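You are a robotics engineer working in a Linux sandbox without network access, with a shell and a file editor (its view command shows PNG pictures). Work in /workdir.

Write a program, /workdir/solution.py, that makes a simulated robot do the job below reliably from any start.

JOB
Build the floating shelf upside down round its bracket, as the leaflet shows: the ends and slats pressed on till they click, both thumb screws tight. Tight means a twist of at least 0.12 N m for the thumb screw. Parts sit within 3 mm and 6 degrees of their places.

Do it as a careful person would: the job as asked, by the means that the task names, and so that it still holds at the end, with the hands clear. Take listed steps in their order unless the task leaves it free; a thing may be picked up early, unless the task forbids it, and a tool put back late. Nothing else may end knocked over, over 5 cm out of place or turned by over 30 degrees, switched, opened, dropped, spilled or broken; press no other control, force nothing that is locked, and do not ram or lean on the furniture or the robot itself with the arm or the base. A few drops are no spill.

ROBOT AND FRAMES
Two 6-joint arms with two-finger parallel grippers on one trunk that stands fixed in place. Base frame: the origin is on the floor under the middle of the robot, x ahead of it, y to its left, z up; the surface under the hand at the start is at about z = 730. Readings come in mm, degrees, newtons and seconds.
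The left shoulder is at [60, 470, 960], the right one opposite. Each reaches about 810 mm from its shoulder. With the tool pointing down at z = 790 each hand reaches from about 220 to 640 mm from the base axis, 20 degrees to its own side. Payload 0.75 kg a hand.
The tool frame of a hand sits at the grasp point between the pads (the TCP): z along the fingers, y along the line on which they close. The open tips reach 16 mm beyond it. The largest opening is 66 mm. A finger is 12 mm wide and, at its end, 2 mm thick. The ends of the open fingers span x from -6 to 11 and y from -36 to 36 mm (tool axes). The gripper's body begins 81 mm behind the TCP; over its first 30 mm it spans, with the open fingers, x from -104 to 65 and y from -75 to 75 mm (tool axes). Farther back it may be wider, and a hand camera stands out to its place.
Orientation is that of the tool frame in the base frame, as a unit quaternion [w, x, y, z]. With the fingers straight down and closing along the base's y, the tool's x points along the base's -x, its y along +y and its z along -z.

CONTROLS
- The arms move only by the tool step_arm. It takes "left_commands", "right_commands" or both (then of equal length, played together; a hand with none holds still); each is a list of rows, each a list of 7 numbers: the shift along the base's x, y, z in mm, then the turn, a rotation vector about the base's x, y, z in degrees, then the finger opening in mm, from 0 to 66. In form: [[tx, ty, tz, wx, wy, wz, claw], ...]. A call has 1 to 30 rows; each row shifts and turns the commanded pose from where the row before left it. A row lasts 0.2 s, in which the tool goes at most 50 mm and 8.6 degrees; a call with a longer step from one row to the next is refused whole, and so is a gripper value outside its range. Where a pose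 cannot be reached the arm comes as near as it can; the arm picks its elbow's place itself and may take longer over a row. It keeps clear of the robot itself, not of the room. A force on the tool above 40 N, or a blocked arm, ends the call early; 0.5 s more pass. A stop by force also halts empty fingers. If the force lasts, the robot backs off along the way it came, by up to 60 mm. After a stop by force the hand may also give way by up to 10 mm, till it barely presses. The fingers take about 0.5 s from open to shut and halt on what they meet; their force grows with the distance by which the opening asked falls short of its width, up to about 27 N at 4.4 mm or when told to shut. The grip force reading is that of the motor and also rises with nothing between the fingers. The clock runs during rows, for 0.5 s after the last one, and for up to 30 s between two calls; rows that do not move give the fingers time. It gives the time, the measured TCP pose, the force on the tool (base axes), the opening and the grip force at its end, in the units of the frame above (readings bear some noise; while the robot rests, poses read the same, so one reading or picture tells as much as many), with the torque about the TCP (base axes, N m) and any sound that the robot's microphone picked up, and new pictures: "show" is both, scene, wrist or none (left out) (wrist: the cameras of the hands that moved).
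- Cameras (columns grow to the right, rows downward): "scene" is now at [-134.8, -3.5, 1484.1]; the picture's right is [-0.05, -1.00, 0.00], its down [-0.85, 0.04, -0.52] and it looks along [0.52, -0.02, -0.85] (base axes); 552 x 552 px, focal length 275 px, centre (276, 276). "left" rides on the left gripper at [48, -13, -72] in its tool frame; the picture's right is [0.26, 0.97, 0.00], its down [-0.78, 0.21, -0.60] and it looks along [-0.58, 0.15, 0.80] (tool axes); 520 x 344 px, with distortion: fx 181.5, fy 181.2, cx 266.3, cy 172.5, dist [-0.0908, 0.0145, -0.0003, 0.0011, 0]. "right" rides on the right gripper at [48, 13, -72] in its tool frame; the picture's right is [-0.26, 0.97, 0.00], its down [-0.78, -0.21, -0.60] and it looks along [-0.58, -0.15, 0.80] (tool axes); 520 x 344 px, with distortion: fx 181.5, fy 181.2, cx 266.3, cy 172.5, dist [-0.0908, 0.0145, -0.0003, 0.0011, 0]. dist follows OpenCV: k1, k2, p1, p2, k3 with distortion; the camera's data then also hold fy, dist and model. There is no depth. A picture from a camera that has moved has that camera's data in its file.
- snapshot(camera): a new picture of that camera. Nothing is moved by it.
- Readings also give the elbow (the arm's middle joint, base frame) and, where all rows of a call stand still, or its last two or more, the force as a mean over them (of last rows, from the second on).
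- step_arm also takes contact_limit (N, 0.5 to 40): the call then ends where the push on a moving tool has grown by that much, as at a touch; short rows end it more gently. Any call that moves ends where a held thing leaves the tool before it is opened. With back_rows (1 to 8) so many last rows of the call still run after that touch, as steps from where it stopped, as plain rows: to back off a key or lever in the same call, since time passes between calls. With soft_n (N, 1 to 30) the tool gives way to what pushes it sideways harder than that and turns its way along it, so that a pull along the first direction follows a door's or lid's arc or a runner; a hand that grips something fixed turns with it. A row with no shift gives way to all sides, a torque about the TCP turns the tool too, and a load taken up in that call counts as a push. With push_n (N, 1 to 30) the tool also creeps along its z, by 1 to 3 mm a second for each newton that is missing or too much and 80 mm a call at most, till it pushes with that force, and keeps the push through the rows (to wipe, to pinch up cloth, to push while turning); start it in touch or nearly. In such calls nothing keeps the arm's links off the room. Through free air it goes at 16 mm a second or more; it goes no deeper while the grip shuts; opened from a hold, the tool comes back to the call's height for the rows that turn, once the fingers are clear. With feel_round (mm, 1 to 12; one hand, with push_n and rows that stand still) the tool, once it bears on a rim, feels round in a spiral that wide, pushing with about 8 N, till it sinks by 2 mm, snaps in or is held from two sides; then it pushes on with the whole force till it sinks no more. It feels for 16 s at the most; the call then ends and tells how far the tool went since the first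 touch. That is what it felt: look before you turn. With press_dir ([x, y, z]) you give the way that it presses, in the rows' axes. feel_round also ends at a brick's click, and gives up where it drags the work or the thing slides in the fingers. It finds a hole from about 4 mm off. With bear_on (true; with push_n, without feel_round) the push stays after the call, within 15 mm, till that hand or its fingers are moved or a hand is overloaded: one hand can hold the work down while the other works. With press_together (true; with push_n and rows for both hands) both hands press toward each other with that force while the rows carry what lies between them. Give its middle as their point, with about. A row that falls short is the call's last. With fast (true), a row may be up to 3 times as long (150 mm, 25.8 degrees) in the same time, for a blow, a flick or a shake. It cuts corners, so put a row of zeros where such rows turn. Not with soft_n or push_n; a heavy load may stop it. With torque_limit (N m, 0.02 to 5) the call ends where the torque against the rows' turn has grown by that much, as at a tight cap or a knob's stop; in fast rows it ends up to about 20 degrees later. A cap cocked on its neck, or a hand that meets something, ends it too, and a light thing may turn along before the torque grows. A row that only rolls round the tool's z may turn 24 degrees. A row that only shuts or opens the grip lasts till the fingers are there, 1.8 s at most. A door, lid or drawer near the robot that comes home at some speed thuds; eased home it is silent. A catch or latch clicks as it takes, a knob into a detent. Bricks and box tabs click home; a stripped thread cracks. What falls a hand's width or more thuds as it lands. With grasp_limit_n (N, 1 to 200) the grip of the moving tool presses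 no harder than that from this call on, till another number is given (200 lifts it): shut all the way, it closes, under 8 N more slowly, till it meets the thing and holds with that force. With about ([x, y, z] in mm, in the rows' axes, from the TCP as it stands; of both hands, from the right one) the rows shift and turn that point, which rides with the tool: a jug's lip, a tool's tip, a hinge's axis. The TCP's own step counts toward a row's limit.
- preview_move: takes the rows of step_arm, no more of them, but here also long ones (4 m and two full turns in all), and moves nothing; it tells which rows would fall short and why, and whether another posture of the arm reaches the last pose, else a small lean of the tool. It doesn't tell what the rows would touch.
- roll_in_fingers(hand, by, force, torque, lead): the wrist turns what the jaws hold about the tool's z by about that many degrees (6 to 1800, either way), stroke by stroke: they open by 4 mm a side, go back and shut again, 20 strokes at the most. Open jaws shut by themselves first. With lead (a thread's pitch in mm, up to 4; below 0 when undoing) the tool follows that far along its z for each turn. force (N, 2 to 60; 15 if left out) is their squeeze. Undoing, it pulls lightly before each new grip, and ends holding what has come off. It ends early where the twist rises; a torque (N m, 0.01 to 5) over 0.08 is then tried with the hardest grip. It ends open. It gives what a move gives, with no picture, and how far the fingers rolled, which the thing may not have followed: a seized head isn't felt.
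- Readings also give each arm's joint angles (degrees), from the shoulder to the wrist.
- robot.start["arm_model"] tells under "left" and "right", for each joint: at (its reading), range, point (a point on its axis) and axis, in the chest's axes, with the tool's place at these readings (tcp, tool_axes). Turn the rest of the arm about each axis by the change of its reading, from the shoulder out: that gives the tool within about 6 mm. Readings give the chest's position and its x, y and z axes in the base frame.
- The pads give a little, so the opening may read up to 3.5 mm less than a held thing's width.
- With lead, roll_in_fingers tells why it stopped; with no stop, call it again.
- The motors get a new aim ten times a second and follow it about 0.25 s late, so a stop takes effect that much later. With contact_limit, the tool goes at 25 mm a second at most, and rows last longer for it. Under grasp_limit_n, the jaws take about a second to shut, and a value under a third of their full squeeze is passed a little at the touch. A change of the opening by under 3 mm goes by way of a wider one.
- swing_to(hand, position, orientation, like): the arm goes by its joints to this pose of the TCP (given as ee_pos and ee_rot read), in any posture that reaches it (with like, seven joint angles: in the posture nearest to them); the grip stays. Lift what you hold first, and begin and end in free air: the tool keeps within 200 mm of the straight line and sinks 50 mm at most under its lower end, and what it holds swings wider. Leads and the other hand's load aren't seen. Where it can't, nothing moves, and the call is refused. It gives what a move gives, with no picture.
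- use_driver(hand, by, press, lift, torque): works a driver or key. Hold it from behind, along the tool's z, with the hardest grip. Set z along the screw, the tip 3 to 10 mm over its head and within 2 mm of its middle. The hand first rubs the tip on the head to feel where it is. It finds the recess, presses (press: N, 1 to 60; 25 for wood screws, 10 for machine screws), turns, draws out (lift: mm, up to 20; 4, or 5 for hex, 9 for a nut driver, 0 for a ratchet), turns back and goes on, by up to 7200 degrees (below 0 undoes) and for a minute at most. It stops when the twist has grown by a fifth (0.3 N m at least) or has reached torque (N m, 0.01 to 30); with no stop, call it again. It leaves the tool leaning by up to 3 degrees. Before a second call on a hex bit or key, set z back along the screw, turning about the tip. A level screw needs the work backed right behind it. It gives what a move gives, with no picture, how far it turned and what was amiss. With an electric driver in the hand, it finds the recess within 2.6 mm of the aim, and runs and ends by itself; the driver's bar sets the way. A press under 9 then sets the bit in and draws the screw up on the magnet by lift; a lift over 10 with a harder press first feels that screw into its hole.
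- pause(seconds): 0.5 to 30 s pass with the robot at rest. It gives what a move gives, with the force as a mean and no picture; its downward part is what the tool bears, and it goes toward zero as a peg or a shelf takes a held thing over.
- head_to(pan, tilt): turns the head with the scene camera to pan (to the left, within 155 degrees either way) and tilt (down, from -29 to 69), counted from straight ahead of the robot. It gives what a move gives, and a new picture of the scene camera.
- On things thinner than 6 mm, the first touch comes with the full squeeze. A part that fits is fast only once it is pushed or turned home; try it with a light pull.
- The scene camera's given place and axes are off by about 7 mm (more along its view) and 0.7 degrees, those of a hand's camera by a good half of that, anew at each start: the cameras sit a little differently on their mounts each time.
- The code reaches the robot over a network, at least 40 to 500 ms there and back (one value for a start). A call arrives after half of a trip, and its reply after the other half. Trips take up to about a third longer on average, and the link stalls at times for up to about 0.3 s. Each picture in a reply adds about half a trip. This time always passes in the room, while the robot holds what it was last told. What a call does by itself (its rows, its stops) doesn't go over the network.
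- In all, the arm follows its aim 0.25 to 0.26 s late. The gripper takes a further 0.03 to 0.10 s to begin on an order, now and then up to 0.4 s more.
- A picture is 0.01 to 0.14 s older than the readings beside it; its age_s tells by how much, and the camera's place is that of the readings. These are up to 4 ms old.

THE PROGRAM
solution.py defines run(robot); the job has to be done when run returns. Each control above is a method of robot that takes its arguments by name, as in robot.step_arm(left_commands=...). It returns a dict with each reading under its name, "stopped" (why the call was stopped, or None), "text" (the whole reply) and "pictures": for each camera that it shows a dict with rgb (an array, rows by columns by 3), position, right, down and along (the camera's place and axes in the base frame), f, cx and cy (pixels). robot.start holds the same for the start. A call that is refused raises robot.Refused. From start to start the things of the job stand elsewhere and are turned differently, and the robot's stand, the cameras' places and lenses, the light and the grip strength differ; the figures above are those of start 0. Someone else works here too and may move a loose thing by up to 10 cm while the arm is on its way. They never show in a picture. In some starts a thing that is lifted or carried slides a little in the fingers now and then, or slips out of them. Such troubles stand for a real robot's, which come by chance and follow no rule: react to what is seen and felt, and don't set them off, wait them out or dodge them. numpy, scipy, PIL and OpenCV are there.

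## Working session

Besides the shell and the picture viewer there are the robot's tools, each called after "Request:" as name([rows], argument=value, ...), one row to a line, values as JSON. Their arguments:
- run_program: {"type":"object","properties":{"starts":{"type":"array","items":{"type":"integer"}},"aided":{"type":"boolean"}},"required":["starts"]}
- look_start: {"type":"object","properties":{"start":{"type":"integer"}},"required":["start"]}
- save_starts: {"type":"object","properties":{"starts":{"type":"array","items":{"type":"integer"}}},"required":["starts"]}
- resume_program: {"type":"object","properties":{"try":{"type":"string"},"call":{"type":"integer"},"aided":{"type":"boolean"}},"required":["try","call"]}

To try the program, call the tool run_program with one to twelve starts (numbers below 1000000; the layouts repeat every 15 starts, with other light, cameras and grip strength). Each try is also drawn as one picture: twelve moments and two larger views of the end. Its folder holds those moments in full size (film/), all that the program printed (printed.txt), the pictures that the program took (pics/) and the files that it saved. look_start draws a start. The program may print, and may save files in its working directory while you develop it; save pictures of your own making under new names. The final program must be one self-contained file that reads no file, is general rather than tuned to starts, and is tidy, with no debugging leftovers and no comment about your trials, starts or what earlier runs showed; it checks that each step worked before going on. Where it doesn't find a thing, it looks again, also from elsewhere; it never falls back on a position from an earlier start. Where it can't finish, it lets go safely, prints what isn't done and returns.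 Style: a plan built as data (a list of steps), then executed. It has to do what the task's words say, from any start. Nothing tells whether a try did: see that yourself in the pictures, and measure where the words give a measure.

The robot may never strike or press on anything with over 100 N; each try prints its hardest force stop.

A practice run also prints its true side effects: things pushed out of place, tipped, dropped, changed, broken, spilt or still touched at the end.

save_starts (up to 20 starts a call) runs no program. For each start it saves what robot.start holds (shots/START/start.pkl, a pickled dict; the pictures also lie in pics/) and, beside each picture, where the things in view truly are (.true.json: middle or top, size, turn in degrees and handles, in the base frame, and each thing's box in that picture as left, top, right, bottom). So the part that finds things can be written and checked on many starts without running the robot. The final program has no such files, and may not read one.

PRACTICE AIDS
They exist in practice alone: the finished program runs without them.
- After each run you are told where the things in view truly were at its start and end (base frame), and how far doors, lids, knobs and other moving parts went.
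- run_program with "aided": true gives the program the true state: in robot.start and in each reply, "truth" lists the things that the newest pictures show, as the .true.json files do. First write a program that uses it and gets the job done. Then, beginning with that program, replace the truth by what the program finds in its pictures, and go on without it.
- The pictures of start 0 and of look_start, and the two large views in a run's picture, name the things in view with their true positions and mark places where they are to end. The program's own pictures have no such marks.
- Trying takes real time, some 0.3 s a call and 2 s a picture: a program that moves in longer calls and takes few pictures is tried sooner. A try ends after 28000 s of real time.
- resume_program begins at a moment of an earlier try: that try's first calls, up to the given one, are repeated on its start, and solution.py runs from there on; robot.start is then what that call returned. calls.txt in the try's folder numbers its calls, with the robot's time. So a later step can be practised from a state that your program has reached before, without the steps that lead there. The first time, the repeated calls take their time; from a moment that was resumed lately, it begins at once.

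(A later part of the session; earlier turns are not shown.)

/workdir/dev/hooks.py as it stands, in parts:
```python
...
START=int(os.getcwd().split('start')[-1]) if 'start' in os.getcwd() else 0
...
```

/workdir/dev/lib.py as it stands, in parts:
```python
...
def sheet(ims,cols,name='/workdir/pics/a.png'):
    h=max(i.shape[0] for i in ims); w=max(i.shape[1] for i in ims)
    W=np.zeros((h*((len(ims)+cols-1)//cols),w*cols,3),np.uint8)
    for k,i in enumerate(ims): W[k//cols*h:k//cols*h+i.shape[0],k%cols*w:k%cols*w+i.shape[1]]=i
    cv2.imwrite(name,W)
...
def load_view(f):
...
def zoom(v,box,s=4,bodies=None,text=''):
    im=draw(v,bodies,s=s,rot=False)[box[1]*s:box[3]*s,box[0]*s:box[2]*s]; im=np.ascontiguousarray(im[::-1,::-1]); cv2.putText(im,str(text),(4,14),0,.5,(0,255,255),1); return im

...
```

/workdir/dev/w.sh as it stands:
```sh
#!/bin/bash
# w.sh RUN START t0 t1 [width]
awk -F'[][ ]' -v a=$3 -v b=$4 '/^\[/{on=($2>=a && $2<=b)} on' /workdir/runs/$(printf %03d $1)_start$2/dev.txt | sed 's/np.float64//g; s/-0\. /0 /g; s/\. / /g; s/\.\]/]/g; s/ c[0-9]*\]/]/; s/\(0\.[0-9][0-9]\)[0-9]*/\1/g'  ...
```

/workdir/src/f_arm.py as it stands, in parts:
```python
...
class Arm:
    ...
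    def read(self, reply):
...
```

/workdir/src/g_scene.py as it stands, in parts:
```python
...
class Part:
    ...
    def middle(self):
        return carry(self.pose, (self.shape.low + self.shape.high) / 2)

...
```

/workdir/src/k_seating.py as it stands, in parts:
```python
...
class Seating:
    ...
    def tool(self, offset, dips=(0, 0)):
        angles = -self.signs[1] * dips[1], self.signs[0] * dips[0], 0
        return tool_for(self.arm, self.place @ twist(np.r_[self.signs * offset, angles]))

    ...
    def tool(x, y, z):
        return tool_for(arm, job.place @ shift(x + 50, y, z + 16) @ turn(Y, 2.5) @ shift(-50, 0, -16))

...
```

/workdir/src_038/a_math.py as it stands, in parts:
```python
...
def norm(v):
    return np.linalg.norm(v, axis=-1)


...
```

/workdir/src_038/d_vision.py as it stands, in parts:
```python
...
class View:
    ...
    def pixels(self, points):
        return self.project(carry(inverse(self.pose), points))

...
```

```bash
cd /workdir; dev/w.sh 40 23 0 1420 170 | grep -E 'screw|STEP|LEG|TROUBLE|ABS' | grep -v -E ' bear |depth|look' | head -70; cat dev/q.py
```

```text
[0] STEP find the board and the panel
[42] STEP find the parts
[109] screw [443.49 -87.4 766] [((0.73), 5), ((0.72), 4), ((0.71), 8), ((0.7), 7), ((0.7), 7), ((0.7), 9)]
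[128] screw [613.49 142.6 796] [((0.25), 91), ((0.24), 79), ((0.22), 18), ((0.21), 25), ((0.21), 17), ((0.2), 171)]
[144] screw [640.99 160.1 772] [((0.68), 0), ((0.66), 1), ((0.66), 15), ((0.65), 14), ((0.64), 12), ((0.63), 3)]
[144] STEP slide the panel within reach of both hands
[144] LEG thumb screw 6.83 left Stop [-3 -2 40 -37 138 13] [620.28 125.54 743] -91.59
[168] at thumb screw [0.09 0.25 0.37 0.02 0.31 0.04]
[194] FINAL thumb screw [-0.1 -0.08 -1.38 1.24 -0.87 0] high -1.10 ((0.68), 32)
[224] STEP set the right rib in its groove
[224] LEG rib 5.07 left Stop [-24 0 31 179 0 16] [409.05 12.37 739] -1.59
[272] LEG rib 1.40 right Stop [-24 0 31 179 0 16] [475.89 -257.92 744] -2.64
[321] ABSENT bracket
[321] STEP find the parts
[337] STEP set the middle rib in its groove
[337] LEG rib 5.08 left Stop [24 0 31 0 -170 -0] [409.05 12.37 739] 178.41
[391] LEG rib 1.36 right Stop [24 0 31 0 -170 -0] [479.39 -197.55 744] 177.40
[438] STEP set the left rib in its groove
[438] LEG rib 5.13 left Stop [-16 0 32 0 180 0] [316.65 142.99 739] 88.41
[490] LEG rib 2.02 right Stop [-26 0 30 176 0 39] [479.71 -137.78 744] -2.36
[545] STEP set the spar across the ribs
[545] LEG spar 5.41 right Stop [93 0 25 0 -150 -0] [476.09 -198.8 749] -92.45
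[605] STEP press the right end on
[605] LEG end 4.54 left Stop [27 0 27 0 -170 -0] [363.29 93.67 739] 73.41
[659] LEG end 1.39 right Stop [-28 0 26 178 0 28] [468.6 -362.72 749] 177.41
[706] STEP press the left end on
[706] LEG bracket 5.53 right Stop [-48 16 27 127 127 0] [363.92 -171.45 739] -1.59
[738] LEG end 3.04 left Stop [-31 0 24 172 0 54] [482.62 -34.16 749] -1.91
[779] ABSENT thumb screw
[779] STEP find the parts
[808] screw [699.28 161.21 736] [((0.65), 175), ((0.37), 91), ((0.37), 97), ((0.35), 83), ((0.32), 86), ((0.25), 120)]
[808] STEP slide the bracket through the spar
[808] LEG bracket 1.98 right Stop [-48 25 26 122 -122 11] [472.52 -200.84 749.3] -2.94
[910] STEP press the plain slat on
[910] LEG plain slat 1.08 right Stop [-4 0 18 180 0 0] [506.93 -201.44 781] 86.12
[977] STEP press the drilled slat on
[977] LEG drilled slat 2.42 right Stop [-4 0 18 180 0 0] [452.46 -197.29 781] 86.39
[1047] STEP put the right thumb screw in
[1047] LEG thumb screw 8.53 left Stop [-1 -1 40 -77 134 19] [458.61 -86.15 773] -123.50
[1068] at thumb screw [-1.63 0.44 -0.97 0 -0.31 0.15]
[1094] FINAL thumb screw [0.09 0.05 1.23 -0.15 -1.38 0] high 1.50 ((0.70), 40)
[1094] LEG thumb screw 0.95 right Stop [6 0 36 0 -165 -0] [444.54 -306.19 787] -3.73
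[1116] at thumb screw [0.04 0.96 0.62 -0.15 -0.01 0.21]
[1142] TROUBLE put the right thumb screw in the thumb screw did not find its hole 
[1171] TROUBLE2 the thumb screw did not find its hole 
[1182] STEP put the right thumb screw in
[1182] LEG thumb screw 0.84 right Stop [-1 0 38 -178 0 23] [443.75 -307.73 787] -2.92
[1186] TROUBLE put the right thumb screw in the thumb screw is not where it was 
[1194] STEP find the parts
[1219] screw [434.91 -104.44 802] [((0.72), 99), ((0.46), 48), ((0.44), 101), ((0.42), 31), ((0.4), 112), ((0.4), 66)]
[1219] STEP put the right thumb screw in
[1219] LEG thumb screw 4.12 right Stop [-10 0 32 164 0 73] [442.57 -307.98 787] 86.72
[1234] at thumb screw [-1.37 0.24 -0.31 0.1 -0.22 -0.34]
[1263] FINAL thumb screw [0.1 0.04 1.41 0.08 1.3 0] high 1.66 ((0.81), 35)
[1263] STEP tighten the right thumb screw
[1388] STEP put the left thumb screw in
[1388] TROUBLE put the left thumb screw in no hand can bring the thumb screw to its place 
[1398] STEP put the left thumb screw in
[1398] TROUBLE put the left thumb screw in no hand can bring the thumb screw to its place 
[1402] STEP put the left thumb screw in
[1402] TROUBLE put the left thumb screw in no hand can bring the thumb screw to its place 
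[1406] STEP put the left thumb screw in
[1406] TROUBLE put the left thumb screw in no hand can bring the thumb screw to its place 
[1410] STEP put the left thumb screw in
[1410] TROUBLE put the left thumb screw in no hand can bring the thumb screw to its place 
[1415] STEP put the left thumb screw in
[1415] TROUBLE put the left thumb screw in no hand can bring the thumb screw to its place 
import pickle,sys,numpy as np
# q.py RUN START n... : truth in views
d=f'/workdir/runs/{int(sys.argv[1]):03d}_start{sys.argv[2]}'
key=[a for a in sys.argv[3:] if not a.isdigit()]
for n in [a for a in sys.argv[3:] if a.isdigit()]:
    v=pickle.load(open(f'{d}/v{int(n):03d}.pkl','rb'))
    print(n,' '.join('%s(%d,%d,%d)y%dt%d'%(x['name'].split()[-1][:4],*x['centre'],x['yaw'],x['tilt']) for x in v['truth'] or [] if any(k in x['name'] for k in key)))
```

View /workdir/runs/040_start23/film.png

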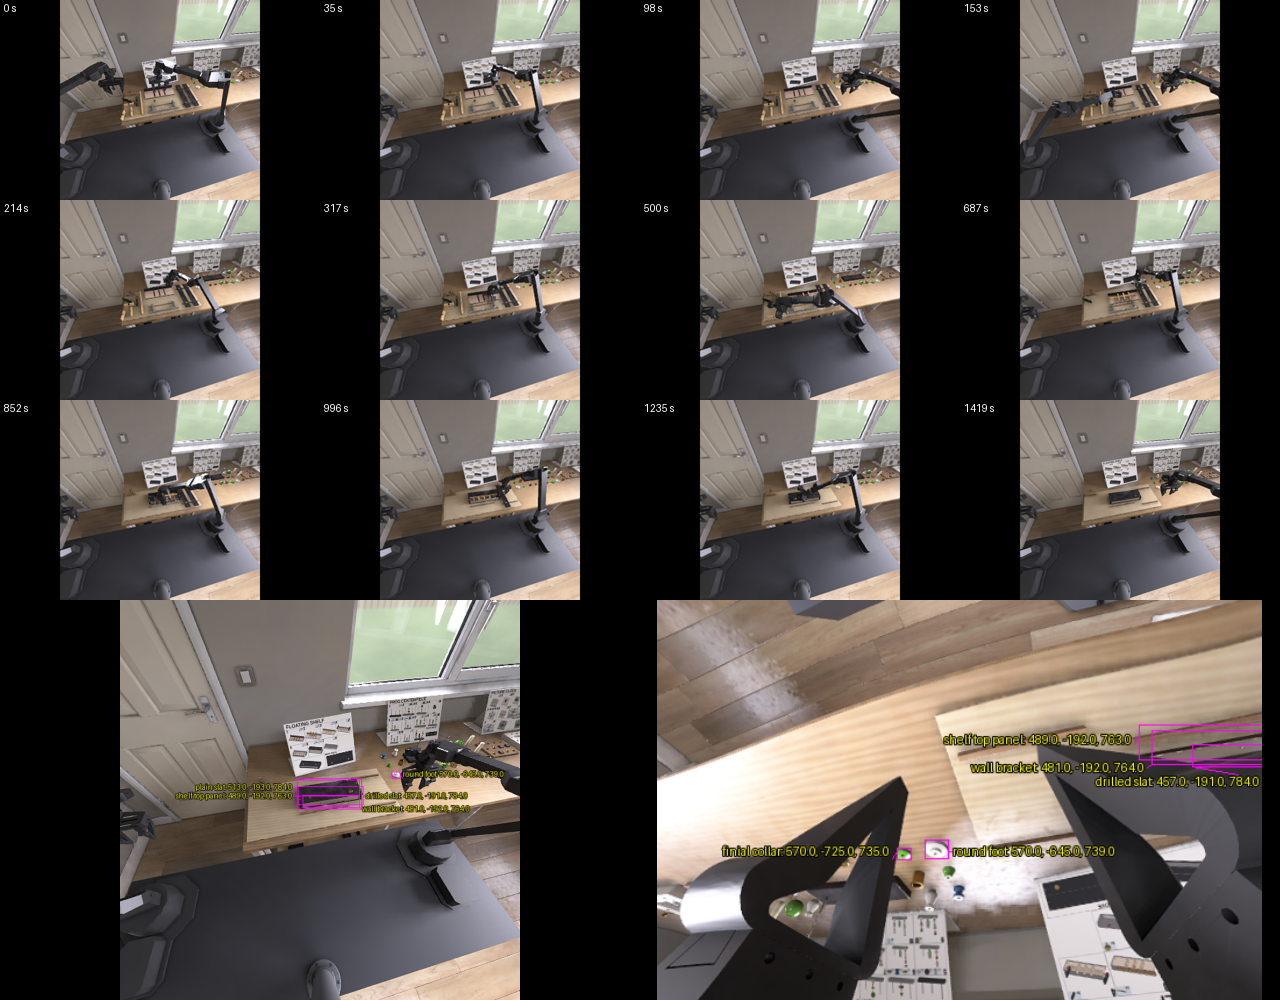

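```bash
cd /workdir; python dev/q.py 40 23 $(seq 20 145) screw | awk 'NF>1' | awk '{k=$0; sub(/^[0-9]+ /,"",k); if(k!=p)print; p=k}' | head -50; dev/w.sh 40 23 1094 1190 210
```

```text
20 scre(451,-75,754)y1t0 scre(639,179,758)y-93t6
29 scre(451,-75,754)y1t0
32 scre(450,-74,808)y1t1
33 scre(611,147,825)y-4t4 scre(639,179,758)y-93t6
34 scre(618,146,800)y-4t4 scre(639,179,758)y-93t6
35 scre(619,147,790)y-3t3 scre(639,179,758)y-93t6
36 scre(620,144,771)y-4t2 scre(639,179,758)y-93t6
37 scre(619,145,758)y-4t0 scre(639,179,758)y-93t7
43 scre(619,145,758)y-4t0
61 scre(619,145,758)y-4t0 scre(640,179,758)y-93t8
62 scre(619,145,758)y-4t0
63 scre(619,145,758)y-4t0 scre(640,179,758)y-93t8
66 scre(619,145,758)y-4t0 scre(640,179,758)y-93t9
67 scre(619,145,758)y-4t0
97 scre(619,145,758)y-4t0 scre(640,179,757)y-93t11
98 scre(619,145,758)y-4t0
106 scre(619,145,758)y-4t0 scre(697,179,745)y-86t180
107 scre(619,145,758)y-4t0
131 scre(619,145,758)y-4t0 scre(697,179,745)y-86t180
135 scre(619,145,758)y-4t0
140 scre(619,145,758)y-4t0 scre(697,179,745)y-86t180
[1094]  look 206 l 0.2s [0.2 0 0.1 -0.1 0 0.1] P0.78/257 B0.68/240 panel:0.78/257[-0.2 -0.2 0 0 0 -0.3] E[-9.2 -14.7 0] t0.0/0
[1094]  look 207 l 0.1s [-0.1 0 -0.2 -0.1 0 0] P0.79/257 B0.68/239 thumb screw:0.71/40[0.1 0 1.2 -0.2 -1.4 0] E[-5.9 -13.5 -1.3] t1.4/0
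[1094] FINAL thumb screw [0.09 0.05 1.23 -0.15 -1.38 0] high 1.50 ((0.70), 40)
[1094] LEG thumb screw 0.95 right Stop [6 0 36 0 -165 -0] [444.54 -306.19 787] -3.73
[1104]  look 208 r 0.2s [-0.2 -0.5 0.4 0.2 0.1 0.3] P0.79/284 B0.68/354 thumb screw:0.79/29[0.4 1.2 0.6 3.8 -3.2 0.9] E[-5 -13.6 -0.7] t5.8/0
[1109]  look 209 r 0.2s [-0.4 0 -0.1 -0.1 0 -0.1] P0.69/75 B0.56/330 thumb screw:0.90/29[1.6 0.5 0.1 0 0.5 0] E[-5.5 -14.8 -0.5] t5.4/0
[1112]  look 210 r 0.1s [-0.2 -0.2 -0.3 -0.1 0 -0.1] P0.72/84 B0.56/269 thumb screw:0.88/37[0.6 -0.3 0.1 -0.1 -0.2 0] E[-6.2 -14.8 -0.4] t5.5/0
[1116] at thumb screw [0.04 0.96 0.62 -0.15 -0.01 0.21]
[1119]  look 211 r 0.1s [0.6 -0.1 -0.5 0.1 0.2 0] P0.25/88 B0.69/231 thumb screw:0.82/38[-0.5 0.5 -0.1 0 0 0] E[-6.3 -14.8 0.1] t5.6/2
[1124]  look 212 r 0.3s [-0.3 0.9 -1.2 0.1 0.1 -0.1] P0.86/207 B0.59/411 panel:0.86/207[-0.4 -0.2 0 0 0 0.9] E[-8.7 -14 0] t0.0/0 thumb screw:0.79/36[0.8 0 0.6 -0.2 -4.4 -0.3] E[-11.4 -11.3 2.1] t4.9/6
[1126]  look 213 r 0.2s [0.1 0.7 -0.4 0.1 0.2 -0] P0.82/51 B0.49/421 thumb screw:0.76/36[0.1 -0.2 0.1 0 -0.1 0.1] E[-11.7 -10.7 1.7] t0.4/11
[1128]  look 214 r 0.1s [-0.3 0.4 0 0.1 0.1 -0.1] P0.83/52 B0.50/429 thumb screw:0.71/36[0 0 0 0 0 0] E[-11.8 -11.3 1.5] t0.3/11
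[1129] hover [0 0 3] [-0.77 -0.26 4.34]
[1131]  bear [0 0] 1.50 [0.1 -0.2 3 -0.1 0.1 -0] t(456,-296,804)y85t11
[1133]  bear [0.35 -0.61] 1.50 [0.2 -0.3 1.7 -0.1 0.3 -0] t(456,-297,802)y85t12
[1135]  bear [0.6 -1.04] 1.50 [1.3 -0.3 1.2 0.1 0.2 -0] t(457,-297,802)y85t11
[1137]  bear [0.85 -1.47] 1.50 [1.1 -0.5 1.2 -0.1 0 -0] t(457,-297,802)y85t11
[1138]  bear [1.1 -1.91] 1.50 [2 0 0.6 0.2 0 0] t(458,-296,802)y85t11
[1140]  bear [1.35 -2.34] 1.50 [1.4 0.7 0 0.2 0.2 0] t(458,-295,801)y85t8
[1142]  bear [0.75 -1.3] 1.50 [1.5 0.8 -0.8 0 0.4 0.1] t(458,-295,800)y85t8
[1142] TROUBLE put the right thumb screw in the thumb screw did not find its hole 
[1148]  look 215 r 0.2s [-0.2 0.4 0.1 0.2 0 0.1] P0.72/50 B0.58/417 thumb screw:0.76/37[0 0 0 0.2 0.2 0] E[-11.7 -11.1 1.4] t0.7/8
[1152]  look 216 r 0.2s [0 -0.4 -0.5 0 0 -0] P0.72/93 B0.58/252 panel:0.72/93[0.6 -0.9 0 0 0 0.2] E[-9 -13.8 0] t0.0/0 thumb screw:0.74/36[0.6 0.2 0 -0.1 0.1 0] E[-7 -14.1 0.6] t0.5/7
[1155]  look 217 r 0.1s [-0.2 -0.1 -0.2 -0.1 0 0.1] P0.75/101 B0.59/219 thumb screw:0.79/36[0.2 0.1 0 0 -0.1 0] E[-6.4 -14.2 1.5] t0.2/8
[1157]  look 218 r 0.2s [-0.2 -0.3 -0.1 0 0 0] P0.76/110 B0.64/208 thumb screw:0.91/34[1.6 -0.1 -0.5 -0.1 -2.7 -0] E[-7.6 -15.4 0] t2.8/8
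[1158] hover [0 0 3] [0.57 -0.52 2.89]
[1160]  bear [0 0] 1.50 [-1 -0.4 -0.3 0.1 0.2 -0.3] t(461,-74,802)y-35t10
[1162]  bear [0.35 -0.61] 1.50 [-0.1 0.4 0 0.1 0.1 -0.1] t(462,-73,803)y-35t10
[1164]  bear [0.6 -1.04] 1.50 [0.3 0.5 -0.1 0.2 0.1 -0.3] t(462,-73,802)y-35t10
[1165]  bear [0.85 -1.47] 1.50 [1.2 0.8 0.1 0 0.4 -0.2] t(463,-72,802)y-35t10
[1167]  bear [1.1 -1.91] 1.50 [1.6 0.8 0.3 0.3 0.4 -0] t(464,-72,803)y-35t12
[1169]  bear [1.35 -2.34] 1.50 [1.8 -0.7 -0.2 0 0.1 -0.1] t(463,-71,803)y-35t14
[1171]  bear [0.75 -1.3] 1.50 [1.9 -0.4 -0.3 0 0.3 0.1] t(463,-71,802)y-35t14
[1171] TROUBLE2 the thumb screw did not find its hole 
[1182] STEP put the right thumb screw in
[1182] LEG thumb screw 0.84 right Stop [-1 0 38 -178 0 23] [443.75 -307.73 787] -2.92
[1186]  look 219 r 0.2s [-0.6 -0.4 0.5 0.2 0.2 0.2] P0.78/260 B0.67/370 thumb screw:0.19/30[0.5 0.8 0 -1.8 1.1 -0.1] E[8.6 -4.5 3.3] t2.3/96 ABS:thum1
[1186]  look 220 r 0.1s [-0.1 0.1 0 0 0 0.1] P0.78/260 B0.67/374 thumb screw:0.35/29[-0.3 0 -0.1 0 0.9 0] E[1.9 -8.9 3.2] t2.9/96 ABS:thum1
[1186] TROUBLE put the right thumb screw in the thumb screw is not where it was 
```

```bash
cd /workdir; cat > dev/zs.py <<'E'
exec(open('/workdir/dev/lib.py').read())
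# zs.py RUN START name half scale n... : zoom on the nearest part of a kind, raw beside marked
run,s,name,half,sc=sys.argv[1:6]; ims=[]; half=int(half); sc=int(sc)
for n in sys.argv[6:]:
    v=load_view(f'/workdir/runs/{int(run):03d}_start{s}/v{int(n):03d}.pkl')
    p=min([p for p in v.parts if name in p.name],key=lambda p:norm(p.middle-v.tool.value[:3,3]))
    u,w=v.pixels(p.middle[None])[0].round().astype(int); u=np.clip(u,half,520-half); w=np.clip(w,half,344-half); box=(u-half,w-half,u+half,w+half)
    raw=cv2.resize(np.ascontiguousarray(v.rgb[box[1]:box[3],box[0]:box[2],::-1][::-1,::-1]),None,fx=sc,fy=sc,interpolation=cv2.INTER_CUBIC)
    ims.append(np.vstack([raw,zoom(v,box,sc,[p],n)]))
sheet(ims,min(len(ims),1500//(2*half*sc)))
E
python dev/zs.py 40 23 screw 36 3 207 208 209 210 211 212 213 214 215 216 217 218
```

```text
(no output)
```

View /workdir/pics/a.png

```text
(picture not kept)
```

```bash
cd /workdir; cat src/d_vision.py
```

```text
# ---------------------------------------------------------------- fitting edge models to pictures

MARK_SPACING = 4.0
EDGE_WORTH = 24.0


class Body:
    """A shape at the end of a chain of links."""

    def __init__(self, shape, chain, grow=-0.1):
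        self.shape, self.chain, self.grow = shape, tuple(chain), grow

    @property
    def pose(self):
        return end_of(self.chain)


class View:
    """A picture, the chain of links that places its camera, and the bodies that it may show."""

    def __init__(self, picture, chain, bodies, fingers=()):
        self.rgb, self.chain, self.fingers = picture["rgb"], tuple(chain), list(fingers)
        self.bodies = [*bodies, *fingers]
        self.focal = np.array([picture["f"], picture.get("fy", picture["f"])])
        self.centre = np.array([picture["cx"], picture["cy"]]) - 0.5
        self.dist = np.array(picture.get("dist", np.zeros(5)), float)
        self.size = np.array(self.rgb.shape[1::-1])
        self._slopes = None

    @property
    def pose(self):
        return end_of(self.chain)

    @property
    def slopes(self):
        """Colour gradients along x and y, and the brightness against which they count."""
        if self._slopes is None:
            image = cv2.GaussianBlur(self.rgb.astype(np.float32), (0, 0), 0.6)
            scale = 1 / (cv2.GaussianBlur(image.mean(2), (0, 0), 3) + 40)
            self._slopes = (cv2.Scharr(image, -1, 1, 0) / 32, cv2.Scharr(image, -1, 0, 1) / 32, scale)
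        return self._slopes

    def project(self, local):
        """The pixels of points given in the camera's frame."""
        depth = np.maximum(local[..., 2], 1.0)
        x, y = local[..., 0] / depth, local[..., 1] / depth
        k1, k2, p1, p2, k3 = self.dist
        r2 = np.minimum(x * x + y * y, 6)
        gain = 1 + r2 * (k1 + r2 * (k2 + r2 * k3))
        return np.stack([x * gain + 2 * p1 * x * y + p2 * (r2 + 2 * x * x),
                         y * gain + p1 * (r2 + 2 * y * y) + 2 * p2 * x * y], -1) * self.focal + self.centre

    def pixels(self, points):
        return self.project(carry(inverse(self.pose), points))

    def rays(self, pixels):
        """The directions, in the base frame, in which these pixels look."""
        matrix = np.array([[self.focal[0], 0, self.centre[0]], [0, self.focal[1], self.centre[1]], [0, 0, 1]])
        flat = cv2.undistortPoints(np.array(pixels, float).reshape(-1, 1, 2), matrix, self.dist)[:, 0]
        return unit(np.c_[flat, np.ones(len(flat))]) @ self.pose[:3, :3].T

    def sees(self, points, own=None, border=3):
        """Whether each point is in the picture with no body in front of it."""
        camera = self.pose
        local = carry(inverse(camera), points)
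        pixels = self.project(local)
        seen = (local[:, 2] > 12) & (pixels > border).all(1) & (pixels < self.size - 1 - border).all(1)
        for body in self.bodies:
            if seen.any():
                back = inverse(body.pose)
                grow = -0.1 if body is own else body.grow
                seen[seen] = ~body.shape.hides(carry(back, camera[:3, 3]), carry(back, points[seen]), grow)
        return seen

    def profiles(self, pixels, normals, reach):
        """How strongly an edge runs across each normal, at each pixel's distance along it."""
        along_x, along_y, scale = self.slopes
        offsets = np.arange(-reach, reach + 1, dtype=np.float32)
        line = (pixels[:, None] + normals[:, None] * offsets[:, None]).astype(np.float32)
        tangent = (normals[:, None, ::-1] * (-1, 1)).astype(np.float32)
        grids = [line + tangent * side for side in (-1.5, 0, 1.5)]
        gx = sum(cv2.remap(along_x, grid, None, cv2.INTER_LINEAR) for grid in grids) / 3
        gy = sum(cv2.remap(along_y, grid, None, cv2.INTER_LINEAR) for grid in grids) / 3
        nx, ny = normals[:, None, :1], normals[:, None, 1:]
        across, along = norm(gx * nx + gy * ny), norm(gy * nx - gx * ny)
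        return np.maximum(across - 0.7 * along, 0), cv2.remap(scale, line, None, cv2.INTER_LINEAR)


class Marks:
    """The points on a body's edges that a view should show, and the edges found near them."""

    def __init__(self, view, body, reach, spacing=MARK_SPACING):
        self.view, self.body = view, body
        place, camera = body.pose, view.pose
        points, steps, owners = body.shape.marks(carry(inverse(place), camera[:3, 3]))
        relative = inverse(camera) @ place
        ends = [view.project(carry(relative, points + steps * side)) for side in (-0.5, 0.5)]
        run = ends[1] - ends[0]
        keep = np.diff(np.floor(np.cumsum(np.minimum(norm(run), spacing)) / spacing + 1e-6), prepend=0) > 0
        keep[keep] = view.sees(carry(place, points[keep]), body)
        self.points, self.count, self.reach = points[keep], int(keep.sum()), reach
        if not self.count:
            return
        # The marks of one edge err together, so a long edge counts for little more than a short one.
        self.weights = 1 / (1 + np.bincount(owners[keep])[owners[keep]] * spacing / EDGE_WORTH)
        self.pixels = view.project(carry(relative, self.points))
        self.normals = unit(run[keep][:, ::-1] * (-1, 1))
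        power, scale = view.profiles(self.pixels, self.normals, reach + 1)
        before, middle, after = power[:, :-2], power[:, 1:-1], power[:, 2:]
        peak = (middle > before) & (middle >= after)
        self.offsets = np.arange(-reach, reach + 1) + peak * (after - before) / (
            2 * np.maximum(2 * middle - before - after, 1e-6))
        contrast = (middle * scale[:, 1:-1]) ** 2
        self.strength = peak * contrast / (contrast + 0.045 ** 2)

    def linearise(self, columns):
        """Each mark's shift along its normal so far, and its rate for each free link."""
        camera = self.view.pose
        world = carry(self.body.pose, self.points)
        local = carry(inverse(camera), world)
        here = self.view.project(local)
        slope = np.stack([((self.view.project(local + 0.01 * axis) - here) * self.normals).sum(1)
                          for axis in (X, Y, Z)], 1) * 100 @ camera[:3, :3].T
        rates = np.zeros((self.count, 6 * len(columns)))
        for chain, sign in ((self.body.chain, 1), (self.view.chain, -1)):
            frame = np.eye(4)
            for link in chain:
                frame = frame @ link.value
                if link in columns:
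                    pull = slope @ frame[:3, :3]
                    lever = np.radians(np.cross(carry(inverse(frame), world), pull))
                    rates[:, 6 * columns[link]:6 * columns[link] + 6] += sign * np.c_[pull, lever]
        return ((here - self.pixels) * self.normals).sum(1), rates

    def match(self, position, blur):
        """The miss to the likeliest edge for each mark, and the trust in it."""
        misses = self.offsets - position[:, None]
        weights = self.strength * np.exp(-0.5 * (misses / blur) ** 2)
        rows, best = np.arange(self.count), weights.argmax(1)
        return misses[rows, best], weights[rows, best] / (weights.sum(1) + 0.3)


def gather(views, bodies, reach, spacing=MARK_SPACING):
    found = [Marks(view, body, reach, spacing) for view in views for body in view.bodies
             if bodies is None or body in bodies]
    return [marks for marks in found if marks.count]


def agreement(views, body):
    """The share of a body's visible edge marks that lie on edges, and their number."""
    found = gather(views, [body], 2)
    hits = sum((marks.strength * np.exp(-0.5 * (marks.offsets / 1.2) ** 4)).max(1) @ marks.weights for marks in found)
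    return hits / (sum(marks.weights.sum() for marks in found) + 1e-9), sum(marks.count for marks in found)


def as_matrix(spread):
    """A spread is six standard deviations, or a matrix whose columns are the likely steps."""
    spread = np.array(spread, float)
    return spread if spread.ndim == 2 else np.diag(spread)[:, spread > 0]


def seen_from(frame, spread):
    """A spread that is given in the axes of a frame, in those of the frame's parent."""
    axes = frame[:3, :3]
    lever = np.radians(np.cross(frame[:3, 3], axes.T).T)
    return np.block([[axes, lever], [np.zeros((3, 3)), axes]]) @ as_matrix(spread)


class Fit:
    """Moves the links of spreads (link: its spread) to where the bodies' edges fit the views."""

    def __init__(self, views, bodies, spreads):
        self.views, self.bodies = views, bodies
        self.columns = {link: k for k, link in enumerate(spreads)}
        self.priors = {link: link.value for link in spreads}
        self.scale = block_diag(*map(as_matrix, spreads.values()))
        self.guess = np.zeros(self.scale.shape[1])
        self.covariance = np.eye(len(self.guess))

    def adopt(self, guess):
        self.guess = guess
        for link, step in zip(self.columns, (self.scale @ guess).reshape(-1, 6)):
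            link.value = self.priors[link] @ twist(step)

    def undo(self):
        self.adopt(np.zeros(len(self.guess)))

    def doubt(self, link):
        """The covariance that is left for a link."""
        scale = self.scale[6 * self.columns[link]:][:6]
        return scale @ self.covariance @ scale.T

    def seek(self, links=None, bodies=None, rounds=7, tries=1200):
        """A random search that narrows down from round to round, for some links by some bodies."""
        bodies = bodies or self.bodies
        found = gather(self.views, bodies, 1, 6)
        if not found:
            return self
        chosen = np.repeat([link in (links or self.columns) for link in self.columns], 6)
        chosen = np.eye(len(self.guess))[:, self.scale[chosen].any(0)]
        rates = np.concatenate([marks.linearise(self.columns)[1] for marks in found]) @ self.scale @ chosen
        reach = int(np.clip(3 * np.percentile(norm(rates), 80), 4, 45))
        peaks = np.zeros((len(rates), 4 * reach + 5), np.float32)
        row = 0
        for marks in gather(self.views, bodies, reach, 6):
            cells = np.round(2 * (marks.offsets + reach + 1)).astype(int)
            np.add.at(peaks, (row + np.arange(marks.count)[:, None], cells), marks.strength)
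            row += marks.count
        keep = np.unique(np.linspace(0, len(rates) - 1, 500).astype(int))
        rates, peaks = rates[keep].astype(np.float32), peaks[keep]
        weights = np.concatenate([marks.weights for marks in found]).astype(np.float32)
        total, weights = weights.sum(), weights[keep] / weights[keep].sum()
        starts, free = np.arange(len(peaks)) * peaks.shape[1], chosen.shape[1]
        random = np.random.default_rng(0)
        guesses = np.r_[np.zeros((1, free)), random.normal(size=(3 * tries, free)) * 1.2]
        for blur in np.geomspace(max(reach / 9, 1.2), 0.9, rounds):
            kernel = cv2.getGaussianKernel(2 * int(6 * blur) + 1, 2 * blur).astype(np.float32)
            field = cv2.filter2D(peaks, -1, kernel.T / kernel.max(), borderType=cv2.BORDER_CONSTANT)
            field = field / (1 + 0.5 * field)
            field -= 0.6 * cv2.blur(field, (int(16 * blur) | 1, 1))
            cells = (2 * (guesses.astype(np.float32) @ rates.T + reach + 1) + 0.5).astype(int)
            scores = field.ravel()[cells.clip(0, peaks.shape[1] - 1) + starts] @ weights
            elite = guesses[np.argsort(((guesses + self.guess @ chosen) ** 2).sum(1) / (3 * total) - scores)[:tries // 20]]
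            spread = np.linalg.inv(rates.T * weights @ rates / (0.6 * blur) ** 2 + 4 * np.eye(free))
            steps = random.normal(size=(tries, free)) @ np.linalg.cholesky(spread).T
            guesses = np.r_[elite, elite[(random.random(tries) ** 2 * len(elite)).astype(int)] + steps]
        self.adopt(self.guess + chosen @ elite[0])
        return self

    def refine(self, blurs=(1.3, 0.8)):
        """Least squares on the edges nearest the marks."""
        for blur in blurs:
            found = gather(self.views, self.bodies, int(2.5 * blur + 1.5))
            for _ in range(3):
                normal, pull = np.eye(len(self.guess)), -self.guess
                for marks in found:
                    position, rates = marks.linearise(self.columns)
                    rates = rates @ self.scale
                    miss, trust = marks.match(position, blur)
                    trust = 2 * trust * marks.weights / max(blur, 0.8) ** 2
                    normal += rates.T @ (rates * trust[:, None])
                    pull += rates.T @ (miss * trust)
                self.adopt(self.guess + np.linalg.solve(normal, pull))
        self.covariance = np.linalg.inv(normal)
        return self
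```

```bash
cd /workdir; dev/w.sh 40 19 383 500 230; echo; dev/w.sh 40 22 365 445 200
```

```text
[383]  look 71 l 0.2s [-0.5 -0.1 -0.1 -0.1 0 -0.1] P0.68/439 B0.42/145 panel:0.68/439[0.3 -0.6 0 0 0 0.1] E[-10.6 3 0] t0.0/0
[383]  look 72 l 0.2s [0 -0.1 -0.2 0 0 -0.1] P0.68/448 B0.45/146 rib:0.84/114[0.2 0 -0.4 -0.1 -0.1 -0.1] E[-10.1 3.4 0.1] t0.2/0
[383] FINAL rib [0.17 0 -0.45 -0.08 -0.14 -0.13] high -0.33 ((0.84), 114)
[383] STEP set the spar across the ribs
[383] LEG spar 21.55 left Passing [-35 0 27 179 0 16] [440.59 312.02 739] 148.80
[383]  look 73 r 0.1s [-0.5 0.2 0.3 0.1 -0.2 -0] P0.75/39 B0.55/203 spar:0.00/0[0 0 0 0 0 0] E[-5.3 6.8 0] t90.0/90
[414]  >> step_arm right hand out of reach, approached as far as the arm can: row 14 (row 14: the arm would meet the other arm; short by 12.0 mm and 1.0 degrees)
[414] TROUBLE set the spar across the ribs the right arm was stopped: it does not reach 
[431] STEP set the spar across the ribs
[431] LEG spar 22.01 left Passing [-31 0 29 0 155 0] [581.54 165.03 739] -76.20
[431]  look 74 r 0.1s [0.3 0.2 1.3 0.3 0.1 0] P0.89/27 B0.61/204 spar:0.00/0[0 0 0 0 0 0] E[-5.3 6.8 0] t90.0/90
[459]  look 75 r 0.1s [-0.1 0.3 0.5 -0.1 0 -0.1] P0.83/38 B0.51/201 spar:0.85/188[0.1 0 1.5 0 0.2 0] E[-6.8 6.7 0] t90.0/90
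[461]  look 76 r 0.1s [-0.2 0 0.1 0 -0.1 0] P0.98/14 B0.48/167 spar:0.82/211[0 0 0.2 0 0.1 0] E[-7 6.6 0] t90.0/90
[467] at spar [1.46 -0.77 -0.5 0.27 0.29 0.1]
[471]  look 77 r 0.1s [0 0.2 -0.2 0 0 -0.1] P0.91/37 B0.60/139 spar:0.75/202[0.3 0 0.1 0.2 0 -0] E[-6.7 6.8 -0.3] t89.6/90
[474]  look 78 r 0.1s [0.1 1 0.4 -0.2 0.2 0.1] P0.00/0 B0.59/152 spar:0.78/204[-0.1 0.3 -0.4 0.3 -0.1 -0.2] E[-10.2 5.5 -0.5] t32.2/32
[483]  look 79 l 0.1s [-1 -0.2 0.4 0 -0.3 0.1] P0.77/62 B0.55/105 spar:0.69/190[0.9 0.5 0.6 -0.8 -1.5 -0.4] E[-11 4.9 0.5] t31.7/32
[485]  look 80 l 0.2s [-0.4 -0.1 -0.1 0 0 -0] P0.67/32 B0.48/92 spar:0.71/198[-0.1 0 -1.1 0.2 1.1 0] E[-10.9 4.2 -0.2] t31.6/32
[487]  look 81 l 0.1s [-0.2 -0.3 0.1 0 0 0] P0.82/26 B0.58/96 spar:0.68/200[0.9 0.2 -0.3 -0.5 0.1 -0.1] E[-11.5 3.3 -0.9] t31.1/32
[489] at spar [0.19 -0.67 1.07 0.16 0.05 -0.07]

[366]  look 71 l 0.2s [0 0.3 0 0.1 -0.1 0.1] P0.85/367 B0.74/160 rib:0.76/163[0 0 0 0 0.2 -0.1] E[21.9 8.4 -1.5] t0.4/1
[368]  look 72 l 0.2s [0 0.3 0.2 0 -0.1 0] P0.86/304 B0.78/162 rib:0.76/163[-0.1 0 0 0.1 0.1 0.1] E[22.2 8.5 -1.7] t0.5/0
[376]  look 73 l 0.2s [0.1 0.1 -0.1 -0.1 0 -0] P0.94/293 B0.69/243 rib:0.71/150[0.6 -0.3 0 0 0 0.3] E[21.7 8.1 0.5] t0.0/0
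[376] LEG rib 0.56 right Stop [22 0 32 0 180 0] [506.72 -122.81 744] 177.95
[385]  look 74 r 0.2s [0.5 -1.1 -0.5 0.2 0 -0.1] P0.79/371 B0.51/251 rib:0.72/102[0 -0.4 0 0 0 0.4] E[21.3 8.1 0.5] t0.0/0
[389]  look 75 r 0.1s [-0.6 -0.4 0.2 0.1 -0.1 -0.1] P0.88/302 B0.58/212 rib:0.82/85[-0.6 0.5 0 0 0 -0.3] E[21.8 8.7 0.5] t0.0/0
[391]  look 76 r 0.1s [-0.3 0 -0.2 0 0 -0.1] P0.84/317 B0.57/178 rib:0.79/146[-0.2 0 0 0 0 0.1] E[21.8 8.9 0.5] t0.0/0
[396] at rib [0.63 1.74 0.67 -0.16 0.2 0.2]
[400]  look 77 r 0.3s [-0.1 0 0.2 0 0 0] P0.86/390 B0.56/190 rib:0.59/145[-0.2 -0.4 -0.2 -0.3 0.4 0.4] E[22.1 9 -1] t0.4/0
[409]  look 78 r 0.3s [-0.7 0.2 0 0.1 0 0] P0.70/437 B0.38/76 panel:0.70/437[0.2 0.3 0 0 0 -0] E[23.3 5.9 0] t0.0/0 rib:0.67/145[1.1 0 -1.8 0.6 -1.1 0.5] E[20.6 7.2 -1.8] t5.4/5
[411]  look 79 r 0.2s [0.1 0 -0.1 0.1 0 -0] P0.71/443 B0.40/48 rib:0.66/143[0.3 0 0 0.3 -0.3 -0.2] E[21.3 7.3 -1.2] t4.5/4
[413]  look 80 r 0.2s [0 0 0.2 0 0 0] P0.68/414 B0.36/44 rib:0.62/141[0.1 0 -0.2 0 -0.2 -0.2] E[20.9 6.6 -1.6] t4.5/3
[414] hover [-2.16 -1.78 10.83] [-2.93 -2.56 10.32]
[415]  bear [-1.7 -1.4] 3 [-3.8 -3.1 4.7 3.4 -3.6 0.4] r(484,-131,769)y-90t4 r(371,240,757)y89t0 r(404,278,757)y-92t0
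[417]  bear [-1.08 -0.89] 4.50 [-3.2 -1.1 -2.5 2.5 -2.5 0.3] r(484,-129,763)y-91t2 r(371,240,757)y89t0 r(404,278,757)y-92t0
[419]  bear [-0.46 -0.38] 4.50 [-2.1 -0.2 -2.8 1.3 -1.4 0.3] r(485,-129,762)y-91t1 r(371,240,757)y89t0 r(404,278,757)y-92t0
[421]  bear [0.15 0.13] 4.50 [-1.3 0.1 -2.7 0.2 -0.1 0.2] r(485,-129,762)y-91t0 r(371,240,757)y89t0 r(404,278,757)y-92t0
[422]  bear [-0.29 0.05] 5 [-1.4 0.1 -2.7 0.2 -0.2 0.2] r(485,-129,762)y-91t0 r(371,240,757)y89t0 r(404,278,757)y-92t0
[423]  bear [-1.37 0.07] 1.00 [-1.2 0.1 -2.8 0.2 -0.1 0.2] r(485,-129,762)y-91t0 r(371,240,757)y89t0 r(404,278,757)y-92t0
[428]  look 81 r 0.2s [-0.8 -0.3 -0.2 0 -0.1 0.2] P0.68/483 B0.68/96 panel:0.68/483[-1.7 -1 0 0 0 -0.1] E[22.7 5.8 0] t0.0/0
[428]  look 82 r 0.2s [-0.2 -0.1 -0.2 0 0 0.1] P0.69/485 B0.70/95 rib:0.77/144[-1.6 0.3 1.4 0.1 1.3 -0.1] E[21.5 5.6 1.9] t1.3/0
[428] FINAL rib [-1.6 0.25 1.41 0.14 1.26 -0.08] high 2.48 ((0.77), 144)
[428] TROUBLE set the right rib in its groove the rib rides on the rim of its groove 
[443] STEP set the right rib in its groove
[443] LEG rib 0.62 right Stop [16 0 32 180 0 0] [505.32 -123.17 744] 178.15
```

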